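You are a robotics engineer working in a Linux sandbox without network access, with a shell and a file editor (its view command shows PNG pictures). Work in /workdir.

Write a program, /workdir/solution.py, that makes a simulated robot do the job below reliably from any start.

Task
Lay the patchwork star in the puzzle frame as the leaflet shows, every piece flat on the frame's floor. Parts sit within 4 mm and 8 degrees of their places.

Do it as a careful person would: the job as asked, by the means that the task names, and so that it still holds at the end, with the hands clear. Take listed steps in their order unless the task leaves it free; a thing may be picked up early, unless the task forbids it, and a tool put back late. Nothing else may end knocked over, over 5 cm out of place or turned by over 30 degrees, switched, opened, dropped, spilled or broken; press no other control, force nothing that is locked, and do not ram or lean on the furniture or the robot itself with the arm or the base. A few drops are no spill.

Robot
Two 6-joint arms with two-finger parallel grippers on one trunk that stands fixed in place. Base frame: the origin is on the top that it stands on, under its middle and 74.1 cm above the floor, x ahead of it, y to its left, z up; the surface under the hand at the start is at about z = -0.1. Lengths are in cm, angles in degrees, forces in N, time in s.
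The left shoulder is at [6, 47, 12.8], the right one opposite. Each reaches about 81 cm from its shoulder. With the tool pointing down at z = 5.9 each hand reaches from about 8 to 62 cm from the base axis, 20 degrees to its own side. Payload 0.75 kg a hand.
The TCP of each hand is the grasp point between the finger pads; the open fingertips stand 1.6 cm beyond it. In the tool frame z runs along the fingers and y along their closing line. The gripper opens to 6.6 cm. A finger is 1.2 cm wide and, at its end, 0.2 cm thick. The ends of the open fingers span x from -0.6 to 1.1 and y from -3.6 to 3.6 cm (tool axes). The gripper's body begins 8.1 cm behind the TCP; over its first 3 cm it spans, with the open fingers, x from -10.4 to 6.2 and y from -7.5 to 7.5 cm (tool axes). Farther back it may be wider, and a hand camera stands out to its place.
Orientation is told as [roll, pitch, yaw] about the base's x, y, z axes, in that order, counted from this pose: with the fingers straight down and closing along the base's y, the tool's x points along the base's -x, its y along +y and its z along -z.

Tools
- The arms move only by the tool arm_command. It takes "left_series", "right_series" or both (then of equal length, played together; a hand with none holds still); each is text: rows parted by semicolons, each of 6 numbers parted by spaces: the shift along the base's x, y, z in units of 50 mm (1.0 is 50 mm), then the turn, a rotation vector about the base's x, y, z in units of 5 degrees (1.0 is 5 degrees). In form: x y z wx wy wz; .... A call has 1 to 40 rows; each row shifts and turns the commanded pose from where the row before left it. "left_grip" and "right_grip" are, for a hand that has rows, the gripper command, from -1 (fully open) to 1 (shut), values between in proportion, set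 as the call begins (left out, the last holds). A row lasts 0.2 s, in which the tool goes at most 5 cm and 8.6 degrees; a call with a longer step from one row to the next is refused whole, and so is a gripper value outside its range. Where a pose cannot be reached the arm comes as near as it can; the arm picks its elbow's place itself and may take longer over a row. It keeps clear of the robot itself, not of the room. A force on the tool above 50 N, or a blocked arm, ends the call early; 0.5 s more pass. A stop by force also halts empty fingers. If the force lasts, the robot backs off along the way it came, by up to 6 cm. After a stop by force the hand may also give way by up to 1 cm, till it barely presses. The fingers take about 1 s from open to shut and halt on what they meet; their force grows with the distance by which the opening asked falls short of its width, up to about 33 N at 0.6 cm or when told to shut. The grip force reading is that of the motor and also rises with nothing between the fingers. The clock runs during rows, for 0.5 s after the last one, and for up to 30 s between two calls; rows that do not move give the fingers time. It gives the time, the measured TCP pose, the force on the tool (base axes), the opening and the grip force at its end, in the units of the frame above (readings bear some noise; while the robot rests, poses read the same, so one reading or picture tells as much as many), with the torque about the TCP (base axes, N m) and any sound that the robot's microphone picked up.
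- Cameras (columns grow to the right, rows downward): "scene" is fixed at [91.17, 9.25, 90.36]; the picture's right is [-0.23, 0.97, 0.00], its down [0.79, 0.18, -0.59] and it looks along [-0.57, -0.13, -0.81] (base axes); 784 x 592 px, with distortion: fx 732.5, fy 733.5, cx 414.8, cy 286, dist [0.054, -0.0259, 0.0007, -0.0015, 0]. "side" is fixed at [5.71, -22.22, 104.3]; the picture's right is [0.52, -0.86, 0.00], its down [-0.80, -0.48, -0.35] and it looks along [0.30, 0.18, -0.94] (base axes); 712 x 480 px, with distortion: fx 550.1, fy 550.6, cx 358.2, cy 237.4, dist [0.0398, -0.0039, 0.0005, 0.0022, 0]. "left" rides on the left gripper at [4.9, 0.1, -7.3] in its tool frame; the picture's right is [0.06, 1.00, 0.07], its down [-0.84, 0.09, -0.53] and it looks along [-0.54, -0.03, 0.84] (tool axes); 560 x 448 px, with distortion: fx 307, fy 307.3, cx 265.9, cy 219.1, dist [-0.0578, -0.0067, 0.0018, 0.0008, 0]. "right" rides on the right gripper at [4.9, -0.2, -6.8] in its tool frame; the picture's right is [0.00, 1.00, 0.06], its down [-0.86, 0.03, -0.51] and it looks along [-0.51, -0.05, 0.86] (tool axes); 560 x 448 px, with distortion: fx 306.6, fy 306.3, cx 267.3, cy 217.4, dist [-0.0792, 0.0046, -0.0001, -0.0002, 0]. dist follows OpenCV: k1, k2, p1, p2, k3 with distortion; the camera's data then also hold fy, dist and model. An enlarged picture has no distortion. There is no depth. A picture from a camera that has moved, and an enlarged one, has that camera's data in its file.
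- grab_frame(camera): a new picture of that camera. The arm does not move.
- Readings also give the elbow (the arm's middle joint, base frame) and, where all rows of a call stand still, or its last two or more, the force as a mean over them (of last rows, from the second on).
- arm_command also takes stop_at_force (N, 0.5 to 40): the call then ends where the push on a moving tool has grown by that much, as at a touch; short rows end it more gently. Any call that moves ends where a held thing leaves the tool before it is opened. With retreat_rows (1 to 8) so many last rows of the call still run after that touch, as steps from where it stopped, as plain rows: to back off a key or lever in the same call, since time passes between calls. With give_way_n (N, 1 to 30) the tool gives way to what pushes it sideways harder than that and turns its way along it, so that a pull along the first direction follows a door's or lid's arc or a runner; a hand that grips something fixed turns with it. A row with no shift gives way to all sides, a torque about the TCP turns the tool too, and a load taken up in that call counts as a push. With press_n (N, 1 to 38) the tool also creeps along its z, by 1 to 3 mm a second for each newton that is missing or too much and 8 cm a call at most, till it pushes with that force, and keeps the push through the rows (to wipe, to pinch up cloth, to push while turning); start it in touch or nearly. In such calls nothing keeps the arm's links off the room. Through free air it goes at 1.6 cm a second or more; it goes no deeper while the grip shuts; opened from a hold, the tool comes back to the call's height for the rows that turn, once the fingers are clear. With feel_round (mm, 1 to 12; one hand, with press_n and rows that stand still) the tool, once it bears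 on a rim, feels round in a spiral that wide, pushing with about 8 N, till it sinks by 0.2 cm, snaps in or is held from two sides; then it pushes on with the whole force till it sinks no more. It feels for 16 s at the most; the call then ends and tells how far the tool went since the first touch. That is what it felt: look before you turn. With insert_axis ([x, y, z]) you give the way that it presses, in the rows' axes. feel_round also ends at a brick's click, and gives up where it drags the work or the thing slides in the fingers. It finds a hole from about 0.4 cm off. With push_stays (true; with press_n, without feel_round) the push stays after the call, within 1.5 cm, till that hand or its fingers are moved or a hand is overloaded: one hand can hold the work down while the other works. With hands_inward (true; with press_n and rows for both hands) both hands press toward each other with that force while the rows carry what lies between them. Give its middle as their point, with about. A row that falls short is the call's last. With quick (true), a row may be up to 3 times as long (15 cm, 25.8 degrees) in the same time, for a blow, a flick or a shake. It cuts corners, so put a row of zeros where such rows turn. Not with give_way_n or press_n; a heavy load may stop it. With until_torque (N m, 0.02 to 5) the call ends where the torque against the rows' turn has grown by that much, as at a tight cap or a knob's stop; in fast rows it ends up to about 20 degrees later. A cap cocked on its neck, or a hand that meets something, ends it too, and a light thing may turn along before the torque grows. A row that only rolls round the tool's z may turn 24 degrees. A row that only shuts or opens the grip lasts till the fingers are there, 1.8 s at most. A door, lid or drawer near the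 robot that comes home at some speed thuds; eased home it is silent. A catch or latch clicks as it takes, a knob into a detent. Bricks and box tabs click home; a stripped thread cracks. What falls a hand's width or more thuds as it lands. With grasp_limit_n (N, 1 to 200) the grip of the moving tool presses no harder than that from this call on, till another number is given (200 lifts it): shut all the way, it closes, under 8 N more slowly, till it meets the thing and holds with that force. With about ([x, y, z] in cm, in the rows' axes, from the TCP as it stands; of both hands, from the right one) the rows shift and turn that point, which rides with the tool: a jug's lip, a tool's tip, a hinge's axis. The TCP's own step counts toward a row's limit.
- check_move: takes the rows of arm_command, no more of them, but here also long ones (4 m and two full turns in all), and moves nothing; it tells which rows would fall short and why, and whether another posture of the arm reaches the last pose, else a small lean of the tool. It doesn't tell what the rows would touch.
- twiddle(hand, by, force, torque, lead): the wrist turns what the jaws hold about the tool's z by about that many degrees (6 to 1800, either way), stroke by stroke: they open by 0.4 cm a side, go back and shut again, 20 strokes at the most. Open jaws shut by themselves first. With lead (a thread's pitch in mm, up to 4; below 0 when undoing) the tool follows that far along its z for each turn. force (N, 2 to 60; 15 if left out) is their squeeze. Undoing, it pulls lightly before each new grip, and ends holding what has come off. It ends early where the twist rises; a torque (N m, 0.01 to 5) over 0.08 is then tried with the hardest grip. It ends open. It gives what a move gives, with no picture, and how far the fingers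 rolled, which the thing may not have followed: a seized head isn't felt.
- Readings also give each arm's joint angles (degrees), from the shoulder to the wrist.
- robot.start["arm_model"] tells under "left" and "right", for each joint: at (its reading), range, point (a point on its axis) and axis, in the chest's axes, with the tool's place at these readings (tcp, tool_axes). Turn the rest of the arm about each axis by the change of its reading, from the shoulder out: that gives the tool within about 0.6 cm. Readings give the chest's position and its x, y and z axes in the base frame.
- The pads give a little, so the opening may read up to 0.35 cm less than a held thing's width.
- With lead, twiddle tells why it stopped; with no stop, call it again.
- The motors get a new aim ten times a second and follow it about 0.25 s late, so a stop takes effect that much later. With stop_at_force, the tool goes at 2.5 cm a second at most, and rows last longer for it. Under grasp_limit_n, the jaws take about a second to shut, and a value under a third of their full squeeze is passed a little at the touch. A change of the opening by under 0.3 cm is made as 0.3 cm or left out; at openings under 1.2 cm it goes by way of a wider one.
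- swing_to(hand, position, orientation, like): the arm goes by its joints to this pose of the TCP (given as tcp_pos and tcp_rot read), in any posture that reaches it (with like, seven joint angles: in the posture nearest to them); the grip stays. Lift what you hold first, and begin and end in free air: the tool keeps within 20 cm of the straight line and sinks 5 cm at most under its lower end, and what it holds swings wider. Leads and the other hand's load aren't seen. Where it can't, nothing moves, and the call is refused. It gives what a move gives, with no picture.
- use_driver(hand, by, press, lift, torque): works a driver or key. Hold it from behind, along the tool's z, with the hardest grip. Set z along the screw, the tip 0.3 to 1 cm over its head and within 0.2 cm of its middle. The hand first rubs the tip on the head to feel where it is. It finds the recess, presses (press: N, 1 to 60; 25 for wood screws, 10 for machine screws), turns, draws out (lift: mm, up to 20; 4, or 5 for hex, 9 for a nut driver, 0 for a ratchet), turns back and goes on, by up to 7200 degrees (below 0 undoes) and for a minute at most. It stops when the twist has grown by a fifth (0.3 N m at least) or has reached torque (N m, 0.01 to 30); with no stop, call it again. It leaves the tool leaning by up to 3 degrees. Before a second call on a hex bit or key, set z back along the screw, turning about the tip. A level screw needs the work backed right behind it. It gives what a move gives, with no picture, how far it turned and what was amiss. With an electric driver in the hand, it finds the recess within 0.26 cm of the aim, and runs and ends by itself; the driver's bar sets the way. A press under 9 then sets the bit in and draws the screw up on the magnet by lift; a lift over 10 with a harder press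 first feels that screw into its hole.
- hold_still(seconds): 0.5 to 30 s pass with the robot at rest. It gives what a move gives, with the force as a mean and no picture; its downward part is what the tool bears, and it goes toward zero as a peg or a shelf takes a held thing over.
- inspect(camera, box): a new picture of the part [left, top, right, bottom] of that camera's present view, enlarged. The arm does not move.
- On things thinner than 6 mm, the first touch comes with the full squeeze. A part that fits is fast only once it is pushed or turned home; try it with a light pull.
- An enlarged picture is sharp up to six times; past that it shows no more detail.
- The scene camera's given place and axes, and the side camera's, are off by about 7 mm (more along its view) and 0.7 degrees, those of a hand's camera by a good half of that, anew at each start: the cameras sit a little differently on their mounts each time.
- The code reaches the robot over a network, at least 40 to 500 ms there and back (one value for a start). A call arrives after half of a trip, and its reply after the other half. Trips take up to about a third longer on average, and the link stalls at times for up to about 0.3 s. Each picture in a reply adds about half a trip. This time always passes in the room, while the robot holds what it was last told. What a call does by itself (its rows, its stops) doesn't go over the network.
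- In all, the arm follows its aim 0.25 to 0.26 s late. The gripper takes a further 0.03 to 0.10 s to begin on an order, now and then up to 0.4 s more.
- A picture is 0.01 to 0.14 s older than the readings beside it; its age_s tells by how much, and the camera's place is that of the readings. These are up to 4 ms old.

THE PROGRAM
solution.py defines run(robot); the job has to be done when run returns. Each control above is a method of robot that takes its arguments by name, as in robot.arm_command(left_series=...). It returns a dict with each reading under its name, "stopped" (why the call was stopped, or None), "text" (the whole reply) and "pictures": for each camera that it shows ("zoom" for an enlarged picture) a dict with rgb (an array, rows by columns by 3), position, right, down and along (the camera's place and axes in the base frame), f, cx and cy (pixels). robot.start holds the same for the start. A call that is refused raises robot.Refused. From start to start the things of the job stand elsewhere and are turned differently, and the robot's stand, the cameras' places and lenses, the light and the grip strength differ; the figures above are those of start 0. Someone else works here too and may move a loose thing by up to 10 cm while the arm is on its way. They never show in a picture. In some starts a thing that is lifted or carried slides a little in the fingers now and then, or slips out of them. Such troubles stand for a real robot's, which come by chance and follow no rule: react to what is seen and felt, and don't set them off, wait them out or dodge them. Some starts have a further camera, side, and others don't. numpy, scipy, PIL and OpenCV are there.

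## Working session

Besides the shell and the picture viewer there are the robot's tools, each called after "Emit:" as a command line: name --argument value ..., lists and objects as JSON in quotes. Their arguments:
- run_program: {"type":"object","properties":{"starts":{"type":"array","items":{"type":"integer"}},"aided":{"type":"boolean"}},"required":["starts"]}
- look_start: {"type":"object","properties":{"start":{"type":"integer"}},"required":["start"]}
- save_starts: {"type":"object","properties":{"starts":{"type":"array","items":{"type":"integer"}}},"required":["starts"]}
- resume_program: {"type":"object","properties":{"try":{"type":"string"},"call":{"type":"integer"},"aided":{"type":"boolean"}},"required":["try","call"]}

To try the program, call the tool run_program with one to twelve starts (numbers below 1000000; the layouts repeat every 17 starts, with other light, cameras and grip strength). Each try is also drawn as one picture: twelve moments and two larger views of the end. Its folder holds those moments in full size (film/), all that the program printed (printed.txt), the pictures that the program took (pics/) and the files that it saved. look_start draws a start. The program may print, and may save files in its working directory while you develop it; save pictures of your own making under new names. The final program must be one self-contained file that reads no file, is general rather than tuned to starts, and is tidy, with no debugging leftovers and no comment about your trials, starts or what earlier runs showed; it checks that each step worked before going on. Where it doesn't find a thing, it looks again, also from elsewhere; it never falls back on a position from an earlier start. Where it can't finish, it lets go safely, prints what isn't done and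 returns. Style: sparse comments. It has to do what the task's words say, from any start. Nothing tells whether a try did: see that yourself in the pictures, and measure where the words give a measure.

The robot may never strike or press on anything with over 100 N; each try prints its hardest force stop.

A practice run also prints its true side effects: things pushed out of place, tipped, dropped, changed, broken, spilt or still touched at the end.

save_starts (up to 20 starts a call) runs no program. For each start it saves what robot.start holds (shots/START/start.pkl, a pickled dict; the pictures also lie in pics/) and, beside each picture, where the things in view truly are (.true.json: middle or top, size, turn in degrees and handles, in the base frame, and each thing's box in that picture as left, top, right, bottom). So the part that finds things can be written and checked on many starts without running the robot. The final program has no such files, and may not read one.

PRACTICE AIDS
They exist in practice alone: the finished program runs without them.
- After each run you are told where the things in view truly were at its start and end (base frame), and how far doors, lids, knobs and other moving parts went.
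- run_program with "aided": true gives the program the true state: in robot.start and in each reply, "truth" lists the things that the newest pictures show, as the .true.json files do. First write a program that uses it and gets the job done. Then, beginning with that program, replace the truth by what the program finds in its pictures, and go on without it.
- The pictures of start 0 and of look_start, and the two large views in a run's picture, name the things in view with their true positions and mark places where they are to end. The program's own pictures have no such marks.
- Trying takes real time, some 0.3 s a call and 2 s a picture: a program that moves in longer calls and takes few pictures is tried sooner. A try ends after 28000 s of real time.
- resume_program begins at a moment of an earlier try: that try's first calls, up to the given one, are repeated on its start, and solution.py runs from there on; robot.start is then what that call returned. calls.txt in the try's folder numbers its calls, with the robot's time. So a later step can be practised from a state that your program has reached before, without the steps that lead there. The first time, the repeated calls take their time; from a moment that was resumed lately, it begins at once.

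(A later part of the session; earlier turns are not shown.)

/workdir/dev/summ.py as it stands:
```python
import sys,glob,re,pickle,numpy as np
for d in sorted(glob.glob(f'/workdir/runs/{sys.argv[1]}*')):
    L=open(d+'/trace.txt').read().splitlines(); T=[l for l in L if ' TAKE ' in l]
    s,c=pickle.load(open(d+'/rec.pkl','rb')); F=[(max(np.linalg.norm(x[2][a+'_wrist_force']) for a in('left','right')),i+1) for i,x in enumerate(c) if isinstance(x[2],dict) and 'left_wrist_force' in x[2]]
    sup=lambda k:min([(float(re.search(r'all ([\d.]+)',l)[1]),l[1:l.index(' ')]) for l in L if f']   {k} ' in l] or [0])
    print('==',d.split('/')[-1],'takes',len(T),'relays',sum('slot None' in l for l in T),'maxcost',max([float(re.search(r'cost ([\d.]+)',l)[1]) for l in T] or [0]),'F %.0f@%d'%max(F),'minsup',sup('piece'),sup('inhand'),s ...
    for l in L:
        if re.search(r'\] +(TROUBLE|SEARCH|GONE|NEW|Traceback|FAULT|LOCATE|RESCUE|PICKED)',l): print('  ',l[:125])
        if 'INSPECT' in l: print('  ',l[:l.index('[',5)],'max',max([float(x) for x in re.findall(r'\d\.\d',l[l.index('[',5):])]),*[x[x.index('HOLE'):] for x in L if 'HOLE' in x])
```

Emit:
run_program --starts '[54,57,62,63,64,65,66,74,76,77,78,73]'

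```text
start 54: the program ran to its end; ended at 2033 s after 927 calls; force stops 0; side effects: none; picture: runs/030_start54/film.png
truly, at the start (base frame, cm): puzzle frame middle [26.4, 1.2, 0.3], turned -151.0 degrees; large square middle [41.6, -21.0, 1.1], turned 91.0 degrees; blue triangle middle [44.3, 19.7, 1.1], turned -85.0 degrees; blue triangle middle [36.4, 37.2, 1.1], turned 91.0 degrees; blue triangle middle [44.9, 27.1, 1.1], turned 116.0 degrees; blue triangle middle [44.0, -31.4, 1.1], turned -126.0 degrees; red triangle middle [28.9, 40.2, 1.1], turned 159.0 degrees; red triangle middle [28.9, 25.3, 1.1], turned 76.0 degrees; red triangle middle [38.0, 31.8, 1.1], turned 0.0 degrees; red triangle middle [42.4, -37.2, 1.1], turned 86.0 degrees; large triangle middle [22.4, -25.2, 1.1], turned 164.0 degrees; large triangle middle [12.0, -32.1, 0.6], turned 132.0 degrees; large triangle middle [29.9, -21.9, 1.1], turned 127.0 degrees; large triangle middle [32.5, -36.9, 1.1], turned -76.0 degrees; small square middle [28.4, 31.8, 1.1], turned -165.0 degrees; small square middle [35.7, 24.6, 1.1], turned 68.0 degrees
truly, at the end (base frame, cm): puzzle frame middle [26.3, 1.9, 0.3], turned -150.0 degrees; large square middle [26.3, 1.8, 1.9], turned 120.0 degrees; blue triangle middle [30.8, 6.8, 1.9], turned -60.0 degrees; blue triangle middle [21.3, 6.3, 1.9], turned 30.0 degrees; blue triangle middle [21.9, -3.1, 1.9], turned 118.0 degrees; blue triangle middle [31.3, -2.6, 1.9], turned -151.0 degrees; red triangle middle [19.7, 0.7, 1.9], turned -150.0 degrees; red triangle middle [25.1, 8.5, 1.9], turned 119.0 degrees; red triangle middle [32.9, 3.1, 1.9], turned 30.0 degrees; red triangle middle [27.6, -4.7, 1.9], turned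 -60.0 degrees; large triangle middle [19.0, -2.4, 1.9], turned 165.0 degrees; large triangle middle [33.6, 6.0, 1.9], turned -15.0 degrees; large triangle middle [22.2, 9.3, 1.9], turned 75.0 degrees; large triangle middle [30.4, -5.5, 1.9], turned -105.0 degrees; small square middle [17.6, 4.3, 1.9], turned -150.0 degrees; small square middle [28.7, 10.5, 1.9], turned 30.0 degrees
The star is laid.

start 57: the program ran to its end; ended at 1699 s after 916 calls; force stops 0; side effects: none; picture: runs/030_start57/film.png
truly, at the start (base frame, cm): puzzle frame middle [36.7, -7.5, 0.3], turned -79.0 degrees; large square middle [38.8, -32.4, 1.0], turned -146.0 degrees; red triangle middle [15.3, 20.1, 0.6], turned 82.0 degrees; red triangle middle [44.7, 16.3, 1.0], turned 94.0 degrees; red triangle middle [39.3, 33.1, 1.0], turned -170.0 degrees; red triangle middle [38.6, -47.7, 1.0], turned 98.0 degrees; blue triangle middle [29.1, 16.8, 1.0], turned 77.0 degrees; blue triangle middle [38.2, 26.4, 1.0], turned -81.0 degrees; blue triangle middle [45.1, 22.8, 1.0], turned 20.0 degrees; blue triangle middle [40.6, -42.7, 1.0], turned 173.0 degrees; large triangle middle [24.3, -29.9, 1.0], turned -32.0 degrees; large triangle middle [22.1, -42.2, 1.0], turned -65.0 degrees; large triangle middle [28.4, -30.1, 1.0], turned 164.0 degrees; large triangle middle [27.2, -40.0, 1.0], turned 96.0 degrees; small square middle [30.4, 23.2, 1.0], turned 177.0 degrees; small square middle [38.9, 16.5, 1.0], turned 52.0 degrees
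truly, at the end (base frame, cm): puzzle frame middle [36.3, -7.1, 0.3], turned -80.0 degrees; large square middle [36.2, -7.1, 1.9], turned -170.0 degrees; red triangle middle [32.9, -1.0, 1.9], turned 10.0 degrees; red triangle middle [30.1, -10.4, 1.9], turned 100.0 degrees; red triangle middle [42.4, -3.6, 1.9], turned -80.0 degrees; red triangle middle [39.5, -13.3, 1.9], turned -170.0 degrees; blue triangle middle [29.3, -6.0, 1.9], turned -171.0 degrees; blue triangle middle [43.3, -8.2, 1.9], turned 11.0 degrees; blue triangle middle [37.2, -0.1, 1.9], turned 99.0 degrees; blue triangle middle [35.3, -14.0, 1.9], turned -80.0 degrees; large triangle middle [44.9, -5.4, 1.9], turned -35.0 degrees; large triangle middle [37.8, -15.8, 1.9], turned -125.0 degrees; large triangle middle [27.6, -8.6, 1.9], turned 145.0 degrees; large triangle middle [34.6, 1.6, 1.9], turned 55.0 degrees; small square middle [28.6, -1.7, 1.9], turned -170.0 degrees; small square middle [44.0, -12.4, 1.9], turned 10.0 degrees
The star is laid.

start 62: the program ran to its end; ended at 1500 s after 813 calls; force stops 0; side effects: none; picture: runs/030_start62/film.png
truly, at the start (base frame, cm): puzzle frame middle [36.0, 1.9, 0.7], turned -175.0 degrees; large square middle [46.0, -27.2, 1.5], turned -125.0 degrees; red triangle middle [42.9, 22.4, 1.5], turned -102.0 degrees; red triangle middle [43.9, 30.2, 1.5], turned 148.0 degrees; red triangle middle [30.4, 38.5, 1.5], turned -67.0 degrees; red triangle middle [45.7, -44.2, 1.5], turned 81.0 degrees; blue triangle middle [29.1, 21.3, 1.5], turned -7.0 degrees; blue triangle middle [22.3, 39.0, 1.5], turned 62.0 degrees; blue triangle middle [34.7, 29.3, 1.5], turned 8.0 degrees; blue triangle middle [46.1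, -37.6, 1.5], turned -118.0 degrees; large triangle middle [20.8, -26.2, 1.0], turned -31.0 degrees; large triangle middle [27.3, -40.5, 1.5], turned -35.0 degrees; large triangle middle [33.6, -29.6, 1.5], turned -141.0 degrees; large triangle middle [35.9, -38.9, 1.5], turned -79.0 degrees; small square middle [23.1, 29.8, 1.5], turned -179.0 degrees; small square middle [35.2, 22.7, 1.5], turned 69.0 degrees
truly, at the end (base frame, cm): puzzle frame middle [35.7, 2.4, 0.7], turned -175.0 degrees; large square middle [35.8, 2.4, 2.4], turned -85.0 degrees; red triangle middle [42.2, 5.1, 2.4], turned -84.0 degrees; red triangle middle [29.3, -0.4, 2.4], turned 95.0 degrees; red triangle middle [32.9, 8.8, 2.4], turned 5.0 degrees; red triangle middle [38.5, -4.0, 2.4], turned -176.0 degrees; blue triangle middle [28.9, 4.2, 2.4], turned -175.0 degrees; blue triangle middle [37.4, 9.3, 2.4], turned 92.0 degrees; blue triangle middle [42.6, 0.6, 2.4], turned 5.0 degrees; blue triangle middle [33.9, -4.4, 2.4], turned -85.0 degrees; large triangle middle [34.8, 11.2, 2.4], turned 50.0 degrees; large triangle middle [26.9, 1.7, 2.4], turned 140.0 degrees; large triangle middle [44.5, 3.0, 2.4], turned -40.0 degrees; large triangle middle [36.3, -6.4, 2.4], turned -130.0 degrees; small square middle [28.5, 8.5, 2.4], turned -175.0 degrees; small square middle [29.6, -4.7, 2.4], turned 95.0 degrees
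The star is laid.

start 63: the program ran to its end; ended at 2336 s after 945 calls; force stops 0; side effects: none; picture: runs/030_start63/film.png
truly, at the start (base frame, cm): puzzle frame middle [41.5, -9.2, 0.1], turned -106.0 degrees; large square middle [47.0, -34.2, 0.9], turned 25.0 degrees; red triangle middle [27.7, 32.7, 0.9], turned 127.0 degrees; red triangle middle [40.8, 29.6, 0.9], turned -116.0 degrees; red triangle middle [48.3, 13.5, 0.9], turned -137.0 degrees; red triangle middle [51.0, -49.4, 0.9], turned -67.0 degrees; blue triangle middle [29.8, 13.9, 0.9], turned 46.0 degrees; blue triangle middle [37.3, 23.7, 0.9], turned 168.0 degrees; blue triangle middle [47.5, 21.6, 0.9], turned -161.0 degrees; blue triangle middle [51.5, -41.0, 0.9], turned -82.0 degrees; large triangle middle [14.5, -23.1, 0.4], turned 136.0 degrees; large triangle middle [29.8, -47.8, 0.9], turned 111.0 degrees; large triangle middle [37.2, -34.3, 0.9], turned -154.0 degrees; large triangle middle [36.0, -46.5, 0.9], turned 161.0 degrees; small square middle [29.0, 21.5, 0.9], turned 9.0 degrees; small square middle [36.7, 13.5, 0.9], turned 75.0 degrees
truly, at the end (base frame, cm): puzzle frame middle [40.8, -8.7, 0.1], turned -103.0 degrees; large square middle [40.8, -8.7, 1.7], turned -13.0 degrees; red triangle middle [34.1, -9.3, 1.7], turned 78.0 degrees; red triangle middle [47.4, -8.1, 1.7], turned -103.0 degrees; red triangle middle [40.1, -2.0, 1.7], turned -13.0 degrees; red triangle middle [41.5, -15.5, 1.7], turned 167.0 degrees; blue triangle middle [46.5, -12.3, 1.7], turned -12.0 degrees; blue triangle middle [35.1, -5.1, 1.7], turned 167.0 degrees; blue triangle middle [44.4, -3.0, 1.7], turned 77.0 degrees; blue triangle middle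 [37.2, -14.4, 1.7], turned -103.0 degrees; large triangle middle [32.6, -6.8, 1.7], turned 122.0 degrees; large triangle middle [42.5, -0.5, 1.7], turned 32.0 degrees; large triangle middle [38.8, -16.9, 1.7], turned -148.0 degrees; large triangle middle [49.0, -10.6, 1.7], turned -58.0 degrees; small square middle [33.1, -13.5, 1.7], turned -13.0 degrees; small square middle [36.0, -1.1, 1.7], turned 77.0 degrees
The star is laid.

start 64: the program ran to its end; ended at 1530 s after 835 calls; force stops 0; side effects: none; picture: runs/030_start64/film.png
truly, at the start (base frame, cm): puzzle frame middle [38.0, 0.9, 0.5], turned -85.0 degrees; large square middle [40.2, -19.9, 1.3], turned 90.0 degrees; red triangle middle [25.9, 38.1, 1.3], turned -105.0 degrees; red triangle middle [33.3, 33.8, 1.3], turned 38.0 degrees; red triangle middle [32.2, 37.9, 1.3], turned 99.0 degrees; red triangle middle [44.5, -37.6, 1.3], turned -71.0 degrees; blue triangle middle [12.1, 21.0, 0.8], turned -35.0 degrees; blue triangle middle [46.1, 22.8, 1.3], turned -54.0 degrees; blue triangle middle [40.9, 30.1, 1.3], turned 39.0 degrees; blue triangle middle [44.2, -29.8, 1.3], turned -103.0 degrees; large triangle middle [9.2, -19.4, 0.8], turned 122.0 degrees; large triangle middle [20.7, -35.5, 1.3], turned 120.0 degrees; large triangle middle [29.2, -22.3, 1.3], turned 146.0 degrees; large triangle middle [33.4, -35.8, 1.3], turned -56.0 degrees; small square middle [22.6, 31.0, 1.3], turned 27.0 degrees; small square middle [36.6, 20.7, 1.3], turned -35.0 degrees
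truly, at the end (base frame, cm): puzzle frame middle [37.6, 1.0, 0.5], turned -86.0 degrees; large square middle [37.6, 1.1, 2.2], turned 95.0 degrees; red triangle middle [44.1, 3.8, 2.2], turned -85.0 degrees; red triangle middle [34.8, 7.5, 2.2], turned 4.0 degrees; red triangle middle [31.0, -1.8, 2.2], turned 95.0 degrees; red triangle middle [40.4, -5.5, 2.2], turned -176.0 degrees; blue triangle middle [30.7, 2.8, 2.2], turned -176.0 degrees; blue triangle middle [44.5, -0.6, 2.2], turned 4.0 degrees; blue triangle middle [39.4, 7.9, 2.2], turned 94.0 degrees; blue triangle middle [35.8, -5.8, 2.2], turned -86.0 degrees; large triangle middle [28.8, 0.4, 2.2], turned 139.0 degrees; large triangle middle [46.5, 1.8, 2.2], turned -41.0 degrees; large triangle middle [36.8, 9.9, 2.2], turned 49.0 degrees; large triangle middle [38.1, -7.8, 2.2], turned -131.0 degrees; small square middle [30.4, 7.2, 2.2], turned 4.0 degrees; small square middle [31.4, -6.1, 2.2], turned 4.0 degrees
The star is laid.

start 65: the program ran to its end; ended at 1660 s after 796 calls; force stops 0; side effects: none; picture: runs/030_start65/film.png
truly, at the start (base frame, cm): puzzle frame middle [39.2, 1.5, 0.7], turned -174.0 degrees; large square middle [46.1, -20.4, 1.6], turned 96.0 degrees; red triangle middle [24.1, 35.9, 1.6], turned -88.0 degrees; red triangle middle [35.5, 31.0, 1.6], turned -88.0 degrees; red triangle middle [27.2, 20.5, 1.6], turned 3.0 degrees; red triangle middle [47.7, -35.2, 1.6], turned 95.0 degrees; blue triangle middle [44.4, 21.9, 1.6], turned 96.0 degrees; blue triangle middle [31.9, 37.3, 1.6], turned 81.0 degrees; blue triangle middle [41.2, 28.6, 1.6], turned 121.0 degrees; blue triangle middle [48.5, -30.4, 1.6], turned -164.0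 degrees; large triangle middle [14.9, -31.9, 1.0], turned 175.0 degrees; large triangle middle [26.7, -32.9, 1.6], turned 163.0 degrees; large triangle middle [31.4, -24.6, 1.6], turned -166.0 degrees; large triangle middle [33.4, -34.8, 1.6], turned 107.0 degrees; small square middle [24.1, 27.8, 1.6], turned 19.0 degrees; small square middle [36.5, 19.9, 1.6], turned 179.0 degrees
truly, at the end (base frame, cm): puzzle frame middle [38.8, 1.3, 0.7], turned -175.0 degrees; large square middle [38.7, 1.3, 2.5], turned 95.0 degrees; red triangle middle [35.9, 8.1, 2.5], turned 4.0 degrees; red triangle middle [45.6, 4.3, 2.5], turned -85.0 degrees; red triangle middle [32.0, -1.6, 2.5], turned 96.0 degrees; red triangle middle [41.6, -5.4, 2.5], turned -176.0 degrees; blue triangle middle [40.7, 8.5, 2.5], turned 95.0 degrees; blue triangle middle [45.9, -0.4, 2.5], turned 5.0 degrees; blue triangle middle [31.7, 3.0, 2.5], turned -175.0 degrees; blue triangle middle [37.1, -5.8, 2.5], turned -86.0 degrees; large triangle middle [39.6, -7.9, 2.5], turned -130.0 degrees; large triangle middle [29.6, 0.6, 2.5], turned 140.0 degrees; large triangle middle [48.0, 2.2, 2.5], turned -40.0 degrees; large triangle middle [38.0, 10.5, 2.5], turned 50.0 degrees; small square middle [31.3, 7.7, 2.5], turned 5.0 degrees; small square middle [32.4, -6.1, 2.5], turned -175.0 degrees
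The star is laid.

start 66: the program ran to its end; ended at 2025 s after 913 calls; force stops 0; side effects: none; picture: runs/030_start66/film.png
truly, at the start (base frame, cm): puzzle frame middle [36.2, -11.5, 0.9], turned 7.0 degrees; large square middle [45.2, -32.4, 1.7], turned 92.0 degrees; red triangle middle [35.9, 22.7, 1.7], turned -88.0 degrees; red triangle middle [47.2, 21.2, 1.7], turned 173.0 degrees; red triangle middle [44.0, 13.8, 1.7], turned 132.0 degrees; red triangle middle [46.5, -49.4, 1.7], turned 126.0 degrees; blue triangle middle [27.3, 13.9, 1.7], turned 109.0 degrees; blue triangle middle [35.5, 30.0, 1.7], turned 146.0 degrees; blue triangle middle [26.3, 30.4, 1.7], turned -21.0 degrees; blue triangle middle [48.9, -41.6, 1.7], turned -88.0 degrees; large triangle middle [28.7, -36.0, 1.7], turned -35.0 degrees; large triangle middle [30.3, -47.8, 1.7], turned -62.0 degrees; large triangle middle [32.2, -34.4, 1.7], turned 137.0 degrees; large triangle middle [36.3, -47.8, 1.7], turned -34.0 degrees; small square middle [27.7, 21.4, 1.7], turned 92.0 degrees; small square middle [37.9, 14.0, 1.7], turned 153.0 degrees
truly, at the end (base frame, cm): puzzle frame middle [35.8, -11.4, 0.9], turned 7.0 degrees; large square middle [35.6, -11.5, 2.7], turned 98.0 degrees; red triangle middle [29.0, -14.7, 2.7], turned 97.0 degrees; red triangle middle [42.5, -8.1, 2.7], turned -83.0 degrees; red triangle middle [32.4, -4.7, 2.7], turned 7.0 degrees; red triangle middle [39.1, -18.2, 2.7], turned -173.0 degrees; blue triangle middle [43.2, -13.0, 2.7], turned 7.0 degrees; blue triangle middle [28.4, -10.1, 2.7], turned -173.0 degrees; blue triangle middle [37.2, -4.0, 2.7], turned 97.0 degrees; blue triangle middle [34.3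, -18.8, 2.7], turned -83.0 degrees; large triangle middle [34.4, -2.1, 2.7], turned 52.0 degrees; large triangle middle [36.9, -20.8, 2.7], turned -128.0 degrees; large triangle middle [26.4, -12.7, 2.7], turned 142.0 degrees; large triangle middle [45.1, -10.3, 2.7], turned -38.0 degrees; small square middle [27.8, -5.2, 2.7], turned 97.0 degrees; small square middle [41.9, -3.5, 2.7], turned -173.0 degrees
The star is laid.

start 74: the program ran to its end; ended at 1618 s after 830 calls; force stops 0; side effects: none; picture: runs/030_start74/film.png
truly, at the start (base frame, cm): puzzle frame middle [36.7, -7.5, 0.3], turned -79.0 degrees; large square middle [38.8, -32.4, 1.0], turned -146.0 degrees; red triangle middle [15.3, 20.1, 0.6], turned 82.0 degrees; red triangle middle [44.8, 16.3, 1.0], turned 94.0 degrees; red triangle middle [39.3, 33.1, 1.0], turned -170.0 degrees; red triangle middle [38.6, -47.7, 1.0], turned 98.0 degrees; blue triangle middle [29.1, 16.8, 1.0], turned 77.0 degrees; blue triangle middle [38.2, 26.4, 1.0], turned -81.0 degrees; blue triangle middle [45.1, 22.8, 1.0], turned 20.0 degrees; blue triangle middle [40.6, -42.7, 1.0], turned 173.0 degrees; large triangle middle [24.3, -29.9, 1.0], turned -32.0 degrees; large triangle middle [22.1, -42.2, 1.0], turned -65.0 degrees; large triangle middle [28.4, -30.1, 1.0], turned 164.0 degrees; large triangle middle [27.2, -40.0, 1.0], turned 96.0 degrees; small square middle [30.4, 23.2, 1.0], turned 176.0 degrees; small square middle [38.9, 16.5, 1.0], turned 52.0 degrees
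truly, at the end (base frame, cm): puzzle frame middle [36.1, -7.3, 0.3], turned -79.0 degrees; large square middle [36.1, -7.2, 1.9], turned -169.0 degrees; red triangle middle [32.6, -1.2, 1.9], turned 10.0 degrees; red triangle middle [42.3, -3.8, 1.9], turned -79.0 degrees; red triangle middle [30.0, -10.7, 1.9], turned 101.0 degrees; red triangle middle [39.4, -13.5, 1.9], turned -169.0 degrees; blue triangle middle [29.2, -6.4, 1.9], turned -169.0 degrees; blue triangle middle [43.1, -8.3, 1.9], turned 11.0 degrees; blue triangle middle [36.9, -0.3, 1.9], turned 101.0 degrees; blue triangle middle [35.1, -14.3, 1.9], turned -79.0 degrees; large triangle middle [44.8, -5.6, 1.9], turned -35.0 degrees; large triangle middle [34.3, 1.3, 1.9], turned 56.0 degrees; large triangle middle [37.6, -16.0, 1.9], turned -124.0 degrees; large triangle middle [27.5, -9.0, 1.9], turned 146.0 degrees; small square middle [28.4, -2.0, 1.9], turned -169.0 degrees; small square middle [41.4, 0.5, 1.9], turned 11.0 degrees
The star is laid.

start 76: the program ran to its end; ended at 1808 s after 778 calls; force stops 0; side effects: none; picture: runs/030_start76/film.png
truly, at the start (base frame, cm): puzzle frame middle [37.0, 8.6, 1.1], turned -94.0 degrees; large square middle [44.6, -18.7, 1.9], turned 91.0 degrees; red triangle middle [25.5, 27.5, 1.9], turned 87.0 degrees; red triangle middle [35.9, 34.6, 1.9], turned -159.0 degrees; red triangle middle [43.5, 30.0, 1.9], turned -6.0 degrees; red triangle middle [48.1, -35.4, 1.9], turned 85.0 degrees; blue triangle middle [26.6, 47.5, 1.9], turned 42.0 degrees; blue triangle middle [36.6, 46.0, 1.9], turned -158.0 degrees; blue triangle middle [44.0, 35.4, 1.9], turned -23.0 degrees; blue triangle middle [48.1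, -30.0, 1.9], turned -128.0 degrees; large triangle middle [15.9, -17.0, 1.4], turned -12.0 degrees; large triangle middle [10.4, -28.2, 1.4], turned -4.0 degrees; large triangle middle [36.5, -20.5, 1.9], turned -42.0 degrees; large triangle middle [32.8, -31.7, 1.9], turned -174.0 degrees; small square middle [26.1, 38.4, 1.9], turned 83.0 degrees; small square middle [34.3, 30.5, 1.9], turned 177.0 degrees
truly, at the end (base frame, cm): puzzle frame middle [36.7, 8.1, 1.1], turned -94.0 degrees; large square middle [36.8, 8.2, 2.9], turned 176.0 degrees; red triangle middle [38.8, 0.8, 2.9], turned 177.0 degrees; red triangle middle [44.1, 10.2, 2.9], turned -94.0 degrees; red triangle middle [34.7, 15.5, 2.9], turned -4.0 degrees; red triangle middle [29.4, 6.2, 2.9], turned 86.0 degrees; blue triangle middle [39.7, 15.2, 2.9], turned 86.0 degrees; blue triangle middle [29.7, 11.1, 2.9], turned 177.0 degrees; blue triangle middle [43.8, 5.2, 2.9], turned -2.0 degrees; blue triangle middle [33.8, 1.1, 2.9], turned -93.0 degrees; large triangle middle [37.2, 17.7, 2.9], turned 41.0 degrees; large triangle middle [46.3, 7.5, 2.9], turned -48.0 degrees; large triangle middle [36.1, -1.4, 2.9], turned -139.0 degrees; large triangle middle [27.2, 8.7, 2.9], turned 131.0 degrees; small square middle [30.0, 15.8, 2.9], turned 86.0 degrees; small square middle [44.4, 14.9, 2.9], turned 177.0 degrees
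The star is laid.

start 77: the program ran to its end; ended at 1966 s after 1014 calls; force stops 0; side effects: none; picture: runs/030_start77/film.png
truly, at the start (base frame, cm): puzzle frame middle [36.7, 5.5, 0.7], turned -88.0 degrees; large square middle [40.7, -19.3, 1.5], turned 122.0 degrees; red triangle middle [16.5, 24.9, 1.1], turned -124.0 degrees; red triangle middle [36.1, 43.8, 1.5], turned -89.0 degrees; red triangle middle [30.7, 27.5, 1.5], turned 2.0 degrees; red triangle middle [46.1, 33.6, 1.5], turned -120.0 degrees; blue triangle middle [38.5, 36.3, 1.5], turned 158.0 degrees; blue triangle middle [47.6, 26.0, 1.5], turned -27.0 degrees; blue triangle middle [44.4, -28.2, 1.5], turned -98.0 degrees; blue triangle middle [42.4, -34.9, 1.5], turned 106.0 degrees; large triangle middle [9.1, -31.3, 1.1], turned -160.0 degrees; large triangle middle [26.7, -33.6, 1.5], turned -49.0 degrees; large triangle middle [28.4, -16.1, 1.5], turned 75.0 degrees; large triangle middle [33.4, -30.2, 1.5], turned -50.0 degrees; small square middle [28.5, 35.0, 1.5], turned 173.0 degrees; small square middle [38.7, 23.6, 1.5], turned 0.0 degrees
truly, at the end (base frame, cm): puzzle frame middle [36.4, 5.7, 0.7], turned -89.0 degrees; large square middle [36.3, 5.6, 2.6], turned 91.0 degrees; red triangle middle [29.3, 3.1, 2.6], turned 91.0 degrees; red triangle middle [43.6, 8.4, 2.6], turned -88.0 degrees; red triangle middle [33.8, 12.9, 2.6], turned 2.0 degrees; red triangle middle [39.0, -1.5, 2.6], turned -178.0 degrees; blue triangle middle [29.2, 8.0, 2.6], turned -178.0 degrees; blue triangle middle [38.7, 13.0, 2.6], turned 91.0 degrees; blue triangle middle [34.1, -1.6, 2.6], turned -89.0 degrees; blue triangle middle [43.7, 3.5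, 2.6], turned 1.0 degrees; large triangle middle [46.0, 5.9, 2.6], turned -44.0 degrees; large triangle middle [26.9, 5.5, 2.6], turned 136.0 degrees; large triangle middle [36.1, 15.3, 2.6], turned 46.0 degrees; large triangle middle [36.5, -3.9, 2.6], turned -134.0 degrees; small square middle [29.1, 12.8, 2.6], turned -179.0 degrees; small square middle [29.4, -1.6, 2.6], turned 1.0 degrees
The star is laid.

start 78: the program ran to its end; ended at 1385 s after 735 calls; force stops 0; side effects: none; picture: runs/030_start78/film.png
truly, at the start (base frame, cm): puzzle frame middle [35.6, -5.2, 1.1], turned -100.0 degrees; large square middle [40.5, -28.5, 1.9], turned 98.0 degrees; red triangle middle [42.0, 24.1, 1.9], turned 126.0 degrees; red triangle middle [36.8, 24.4, 1.9], turned 86.0 degrees; red triangle middle [27.0, 35.0, 1.9], turned -106.0 degrees; red triangle middle [40.6, -46.3, 1.9], turned 98.0 degrees; blue triangle middle [16.4, 11.8, 1.4], turned -87.0 degrees; blue triangle middle [33.0, 32.9, 1.9], turned 149.0 degrees; blue triangle middle [46.4, 16.9, 1.9], turned -22.0 degrees; blue triangle middle [43.9, -39.8, 1.9], turned -123.0 degrees; large triangle middle [8.8, -19.4, 1.4], turned 58.0 degrees; large triangle middle [8.7, -30.6, 1.4], turned 167.0 degrees; large triangle middle [31.0, -30.1, 1.9], turned -11.0 degrees; large triangle middle [25.3, -42.3, 1.9], turned 26.0 degrees; small square middle [27.7, 25.6, 1.9], turned -139.0 degrees; small square middle [33.8, 16.4, 1.9], turned 108.0 degrees
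truly, at the end (base frame, cm): puzzle frame middle [35.1, -5.2, 1.1], turned -101.0 degrees; large square middle [35.2, -5.0, 2.8], turned 79.0 degrees; red triangle middle [34.1, 2.3, 2.8], turned -11.0 degrees; red triangle middle [27.6, -6.2, 2.8], turned 80.0 degrees; red triangle middle [42.4, -4.3, 2.8], turned -101.0 degrees; red triangle middle [36.2, -12.6, 2.8], turned 169.0 degrees; blue triangle middle [31.3, -11.6, 2.8], turned -101.0 degrees; blue triangle middle [28.6, -1.4, 2.8], turned 169.0 degrees; blue triangle middle [38.6, 1.4, 2.8], turned 79.0 degrees; blue triangle middle [41.6, -9.0, 2.8], turned -11.0 degrees; large triangle middle [25.9, -3.2, 2.8], turned 124.0 degrees; large triangle middle [33.4, -14.4, 2.8], turned -146.0 degrees; large triangle middle [44.3, -7.1, 2.8], turned -56.0 degrees; large triangle middle [36.8, 4.1, 2.8], turned 34.0 degrees; small square middle [26.7, -10.7, 2.8], turned -101.0 degrees; small square middle [29.5, 3.2, 2.8], turned 79.0 degrees
The star is laid.

start 73: the program ran to its end; ended at 1600 s after 827 calls; force stops 0; side effects: none; picture: runs/030_start73/film.png
truly, at the start (base frame, cm): puzzle frame middle [35.2, -15.5, 0.9], turned -90.0 degrees; large square middle [38.5, -38.7, 1.7], turned 172.0 degrees; red triangle middle [34.1, 23.7, 1.7], turned -169.0 degrees; red triangle middle [39.7, 15.9, 1.7], turned 131.0 degrees; red triangle middle [31.4, 9.8, 1.7], turned 72.0 degrees; red triangle middle [41.1, -53.5, 1.7], turned 81.0 degrees; blue triangle middle [16.9, 5.0, 1.2], turned -35.0 degrees; blue triangle middle [38.8, 24.0, 1.7], turned 134.0 degrees; blue triangle middle [46.3, 15.2, 1.7], turned 144.0 degrees; blue triangle middle [40.6,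 -49.3, 1.7], turned -128.0 degrees; large triangle middle [13.0, -30.5, 1.2], turned -51.0 degrees; large triangle middle [19.8, -52.8, 1.7], turned 153.0 degrees; large triangle middle [25.8, -36.7, 1.7], turned 55.0 degrees; large triangle middle [25.6, -51.9, 1.7], turned 114.0 degrees; small square middle [44.6, 4.7, 1.7], turned 114.0 degrees; small square middle [37.5, 7.7, 1.7], turned 22.0 degrees
truly, at the end (base frame, cm): puzzle frame middle [35.0, -15.2, 0.9], turned -90.0 degrees; large square middle [35.0, -15.1, 2.6], turned -180.0 degrees; red triangle middle [41.7, -12.9, 2.6], turned -90.0 degrees; red triangle middle [32.8, -8.5, 2.6], turned 0.0 degrees; red triangle middle [28.2, -17.6, 2.6], turned 91.0 degrees; red triangle middle [37.3, -22.0, 2.6], turned -180.0 degrees; blue triangle middle [41.7, -17.6, 2.6], turned 0.0 degrees; blue triangle middle [28.2, -12.9, 2.6], turned -180.0 degrees; blue triangle middle [37.3, -8.5, 2.6], turned 90.0 degrees; blue triangle middle [32.7, -21.9, 2.6], turned -89.0 degrees; large triangle middle [43.9, -15.2, 2.6], turned -45.0 degrees; large triangle middle [34.9, -24.1, 2.6], turned -135.0 degrees; large triangle middle [35.0, -6.3, 2.6], turned 45.0 degrees; large triangle middle [26.0, -15.3, 2.6], turned 135.0 degrees; small square middle [41.7, -22.0, 2.6], turned 180.0 degrees; small square middle [41.7, -8.5, 2.6], turned 0.0 degrees
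The star is laid.
```

```bash
cd /workdir && cp src/*.py src_v6/ && python dev/summ.py 030 | cut -c1-150 | grep -v "LOCATE" | head -70
```

```text
== 030_start54 takes 24 relays 0 maxcost 0.86 F 10@782 minsup (0.95, '733') (0.91, '428') (0.94, '886') first blue pieces 17 [927 2033s] real 2488 cpu
   [911 1958s] INSPECT False  max 2.1 HOLE 1.2 HOLE 1.4 HOLE 1.2 HOLE 1.1 HOLE 1.0
   [925 2021s] INSPECT True  max 2.0 HOLE 1.2 HOLE 1.4 HOLE 1.2 HOLE 1.1 HOLE 1.0
== 030_start57 takes 26 relays 2 maxcost 2.53 F 9@459 minsup (0.81, '853') (0.69, '715') (0.94, '899') first red pieces 17 [916 1699s] real 2214 cpu 4
   [137 304s] TROUBLE the piece is not where it was
   [179 377s]   GONE green (38.65 16.71 0.59 y53 t0.1)
   [179 377s] SEARCH green [38.65 16.71  0.59]
   [181 380s]   NEW green (34.01 21.79 0.54 y53 t0.1)
   [915 1690s] INSPECT True  max 2.4 HOLE 1.3
== 030_start62 takes 19 relays 0 maxcost 2.14 F 11@726 minsup (0.91, '233') (0.81, '535') (0.92, '752') first red pieces 17 [813 1500s] real 1971 cpu 
   [812 1491s] INSPECT True  max 2.6 HOLE 1.4 HOLE 1.1 HOLE 1.3
== 030_start63 takes 24 relays 5 maxcost 3.23 F 9@132 minsup (0.95, '684') (0.88, '588') (0.85, '380') first red pieces 17 [945 2335s] real 2859 cpu 5
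   [944 2326s] INSPECT True  max 2.1 HOLE 1.1 HOLE 1.0 HOLE 1.0 HOLE 1.1
== 030_start64 takes 21 relays 1 maxcost 2.35 F 9@346 minsup (0.92, '286') (0.84, '550') (0.78, '401') first red pieces 17 [835 1530s] real 1986 cpu 4
   [316 604s] TROUBLE the piece is not where it was
   [361 689s]   GONE white (31.47 -21.65 0.87 y147 t0.0)
   [361 689s]   NEW white (27.14 -18.29 0.85 y146 t0.2)
   [834 1522s] INSPECT True  max 2.0 HOLE 1.3 HOLE 1.2
== 030_start65 takes 21 relays 1 maxcost 3.0 F 9@655 minsup (0.8, '496') (0.8, '535') (0.91, '500') first red pieces 17 [796 1659s] real 2119 cpu 42 p
   [795 1650s] INSPECT True  max 2.2 HOLE 1.0 HOLE 1.2 HOLE 1.3
== 030_start66 takes 25 relays 4 maxcost 2.64 F 9@551 minsup (0.97, '189') (0.89, '898') (0.91, '737') first red pieces 17 [913 2025s] real 2484 cpu 4
   [912 2016s] INSPECT True  max 2.1 HOLE 1.3 HOLE 1.0 HOLE 0.9 HOLE 1.2
== 030_start73 takes 22 relays 2 maxcost 2.57 F 10@510 minsup (0.94, '784') (0.78, '812') (0.96, '194') first red pieces 17 [827 1600s] real 2081 cpu 
   [826 1592s] INSPECT True  max 2.2 HOLE 1.4 HOLE 1.1 HOLE 1.2 HOLE 0.9 HOLE 1.2
== 030_start74 takes 20 relays 2 maxcost 2.62 F 8@693 minsup (0.85, '469') (0.94, '347') (0.0, '478') first red pieces 17 [830 1618s] real 2090 cpu 51
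   [470 900s] TROUBLE the left arm was stopped: stopped in row 10 (left hand): the held thing left the tool; the commanded pose 
   [484 940s]   RESCUE left faces cost 4.8 lean 1 skew 0 -> (36.30 -7.23 1.75 y-155 t41.5)
   [492 960s]   RESCUE left faces cost 4.8 lean 0 skew 0 -> (36.31 -7.24 1.75 y-155 t41.5)
   [501 991s]   PICKED 0.89
   [829 1610s] INSPECT True  max 2.6 HOLE -0.1 HOLE 1.4 HOLE 1.1 HOLE 1.5
== 030_start76 takes 19 relays 2 maxcost 2.65 F 10@733 minsup (0.9, '653') (0.93, '657') (0.9, '144') first red pieces 17 [778 1807s] real 2259 cpu 43
   [776 1795s] INSPECT True  max 2.4 HOLE 1.4 HOLE 0.9
== 030_start77 takes 27 relays 2 maxcost 2.73 F 9@788 minsup (0.87, '802') (0.88, '716') (0.87, '72') first red pieces 17 [1014 1966s] real 2529 cpu 5
   [143 316s] TROUBLE the left arm was stopped: stopped in row 3 (left hand): the held thing left the tool; the commanded pose i
   [157 348s]   RESCUE left knob cost 0.1 lean 10 skew 0 -> (17.00 1.00 0.51 y180 t0.0)
   [165 371s]   RESCUE left knob cost 0.2 lean 1 skew 0 -> (17.00 1.00 0.53 y100 t0.0)
   [181 413s]   PICKED 1.24
   [1012 1955s] INSPECT True  max 2.9 HOLE 0.5 HOLE 1.1
== 030_start78 takes 17 relays 0 maxcost 1.69 F 11@550 minsup (0.95, '146') (0.87, '308') (0.92, '77') first red pieces 17 [735 1385s] real 1829 cpu 3
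   [734 1377s] INSPECT True  max 2.3 HOLE 1.4
```

```bash
cd /workdir && ls runs/030_start77 runs/030_start77/film | head -40; grep -l "truly" runs/030_start77/*.txt runs/030_start77/*.json 2>/dev/null; grep -B12 -A16 "HOLE -0.1" runs/030_start74/trace.txt | grep -v "frame [lr]\|inhand\|  piece" | cut -c1-150
```

```text
runs/030_start77:
calls.txt
film
film.png
pics
printed.txt
rec.pkl
solution.py
trace.txt

runs/030_start77/film:
00_0s.png
01_61s.png
02_136s.png
03_192s.png
04_300s.png
05_464s.png
06_710s.png
07_922s.png
08_1135s.png
09_1326s.png
10_1631s.png
11_1966s.png
[262 529s] LAID white moved [ 0.2  0.4 -2.5  0.5 -1.1 -0.3] off [1.17 0.02 0.01 0.  ] from aim 1.2 clear 1.6 open 12 known 17  frame 
[264 536s] TAKE white right (28.47 -40.84 0.38 y96 t0.0) -> (29.23 -8.76 1.53 y146 t0.0) slot 5 cost 0.36 yaw 0 lean 0 
[269 544s]     settle True 1 [-0.7 -0.9 -2.1  0.4 -0.7  0.1] [0.6, -0.2, 1.0]
[271 549s]     settle True 2 [ 0.6  0.1  0.3  0.  -0.4 -0.1] [2.0, 0.3, -0.6]
[273 551s]   held 1.13 knob [-0.6 -0.3 -0.7] axis [0.  0.3]
[278 562s]     settle True 1 [-0.1 -0.9 -3.1  0.3 -0.1 -0.2] [-0.3, -0.2, 0.8]
[280 564s]   HOLE -0.1
[283 568s]     settle True 3 [-0.3 -0.2  0.4  0.2 -0.1 -0.1] [-0.9, -1.2, -0.2]
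[286 572s]     settle True 2 [-0.3  0.1  0.3  0.8 -0.3 -0.1] [-0.7, -0.4, 3.9]
[290 578s]     settle True 3 [-0.6  0.1  0.9  1.1 -0.7  0. ] [1.6, 0.9, -0.6]
[290 578s]     settle True 0 [-0.6  0.1  0.2  1.1 -0.7  0. ] [1.6, 0.9, -0.6]
[293 583s]     settle True 0 [ 0.1  0.9  2.6  0.7 -0.1  0.2] [0.2, 0.5, -2.2]
[296 588s] LAID white moved [ 0.7 -0.2 -0.9  1.1 -0.8  0.3] off [0.94 0.04 0.02 0.37] from aim 1.3 clear 1.4 open 11 known 17  frame 
[299 601s] TAKE white right (23.11 -30.24 0.55 y-31 t0.1) -> (43.61 -5.96 1.53 y-34 t0.0) slot 7 cost 0.43 yaw -60 lean 0 
[304 608s]     settle True 1 [-0.3 -1.3 -2.7  0.3 -0.2 -0.1] [0.2, -0.1, 0.1]
[306 613s]     settle True 2 [ 0.8  0.7  0.2  0.2  0.3 -0.5] [-0.2, -0.5, -0.5]
[308 615s]   held 1.15 knob [ 0.4 -0.4 -0.3] axis [-0.3  0.3]
```

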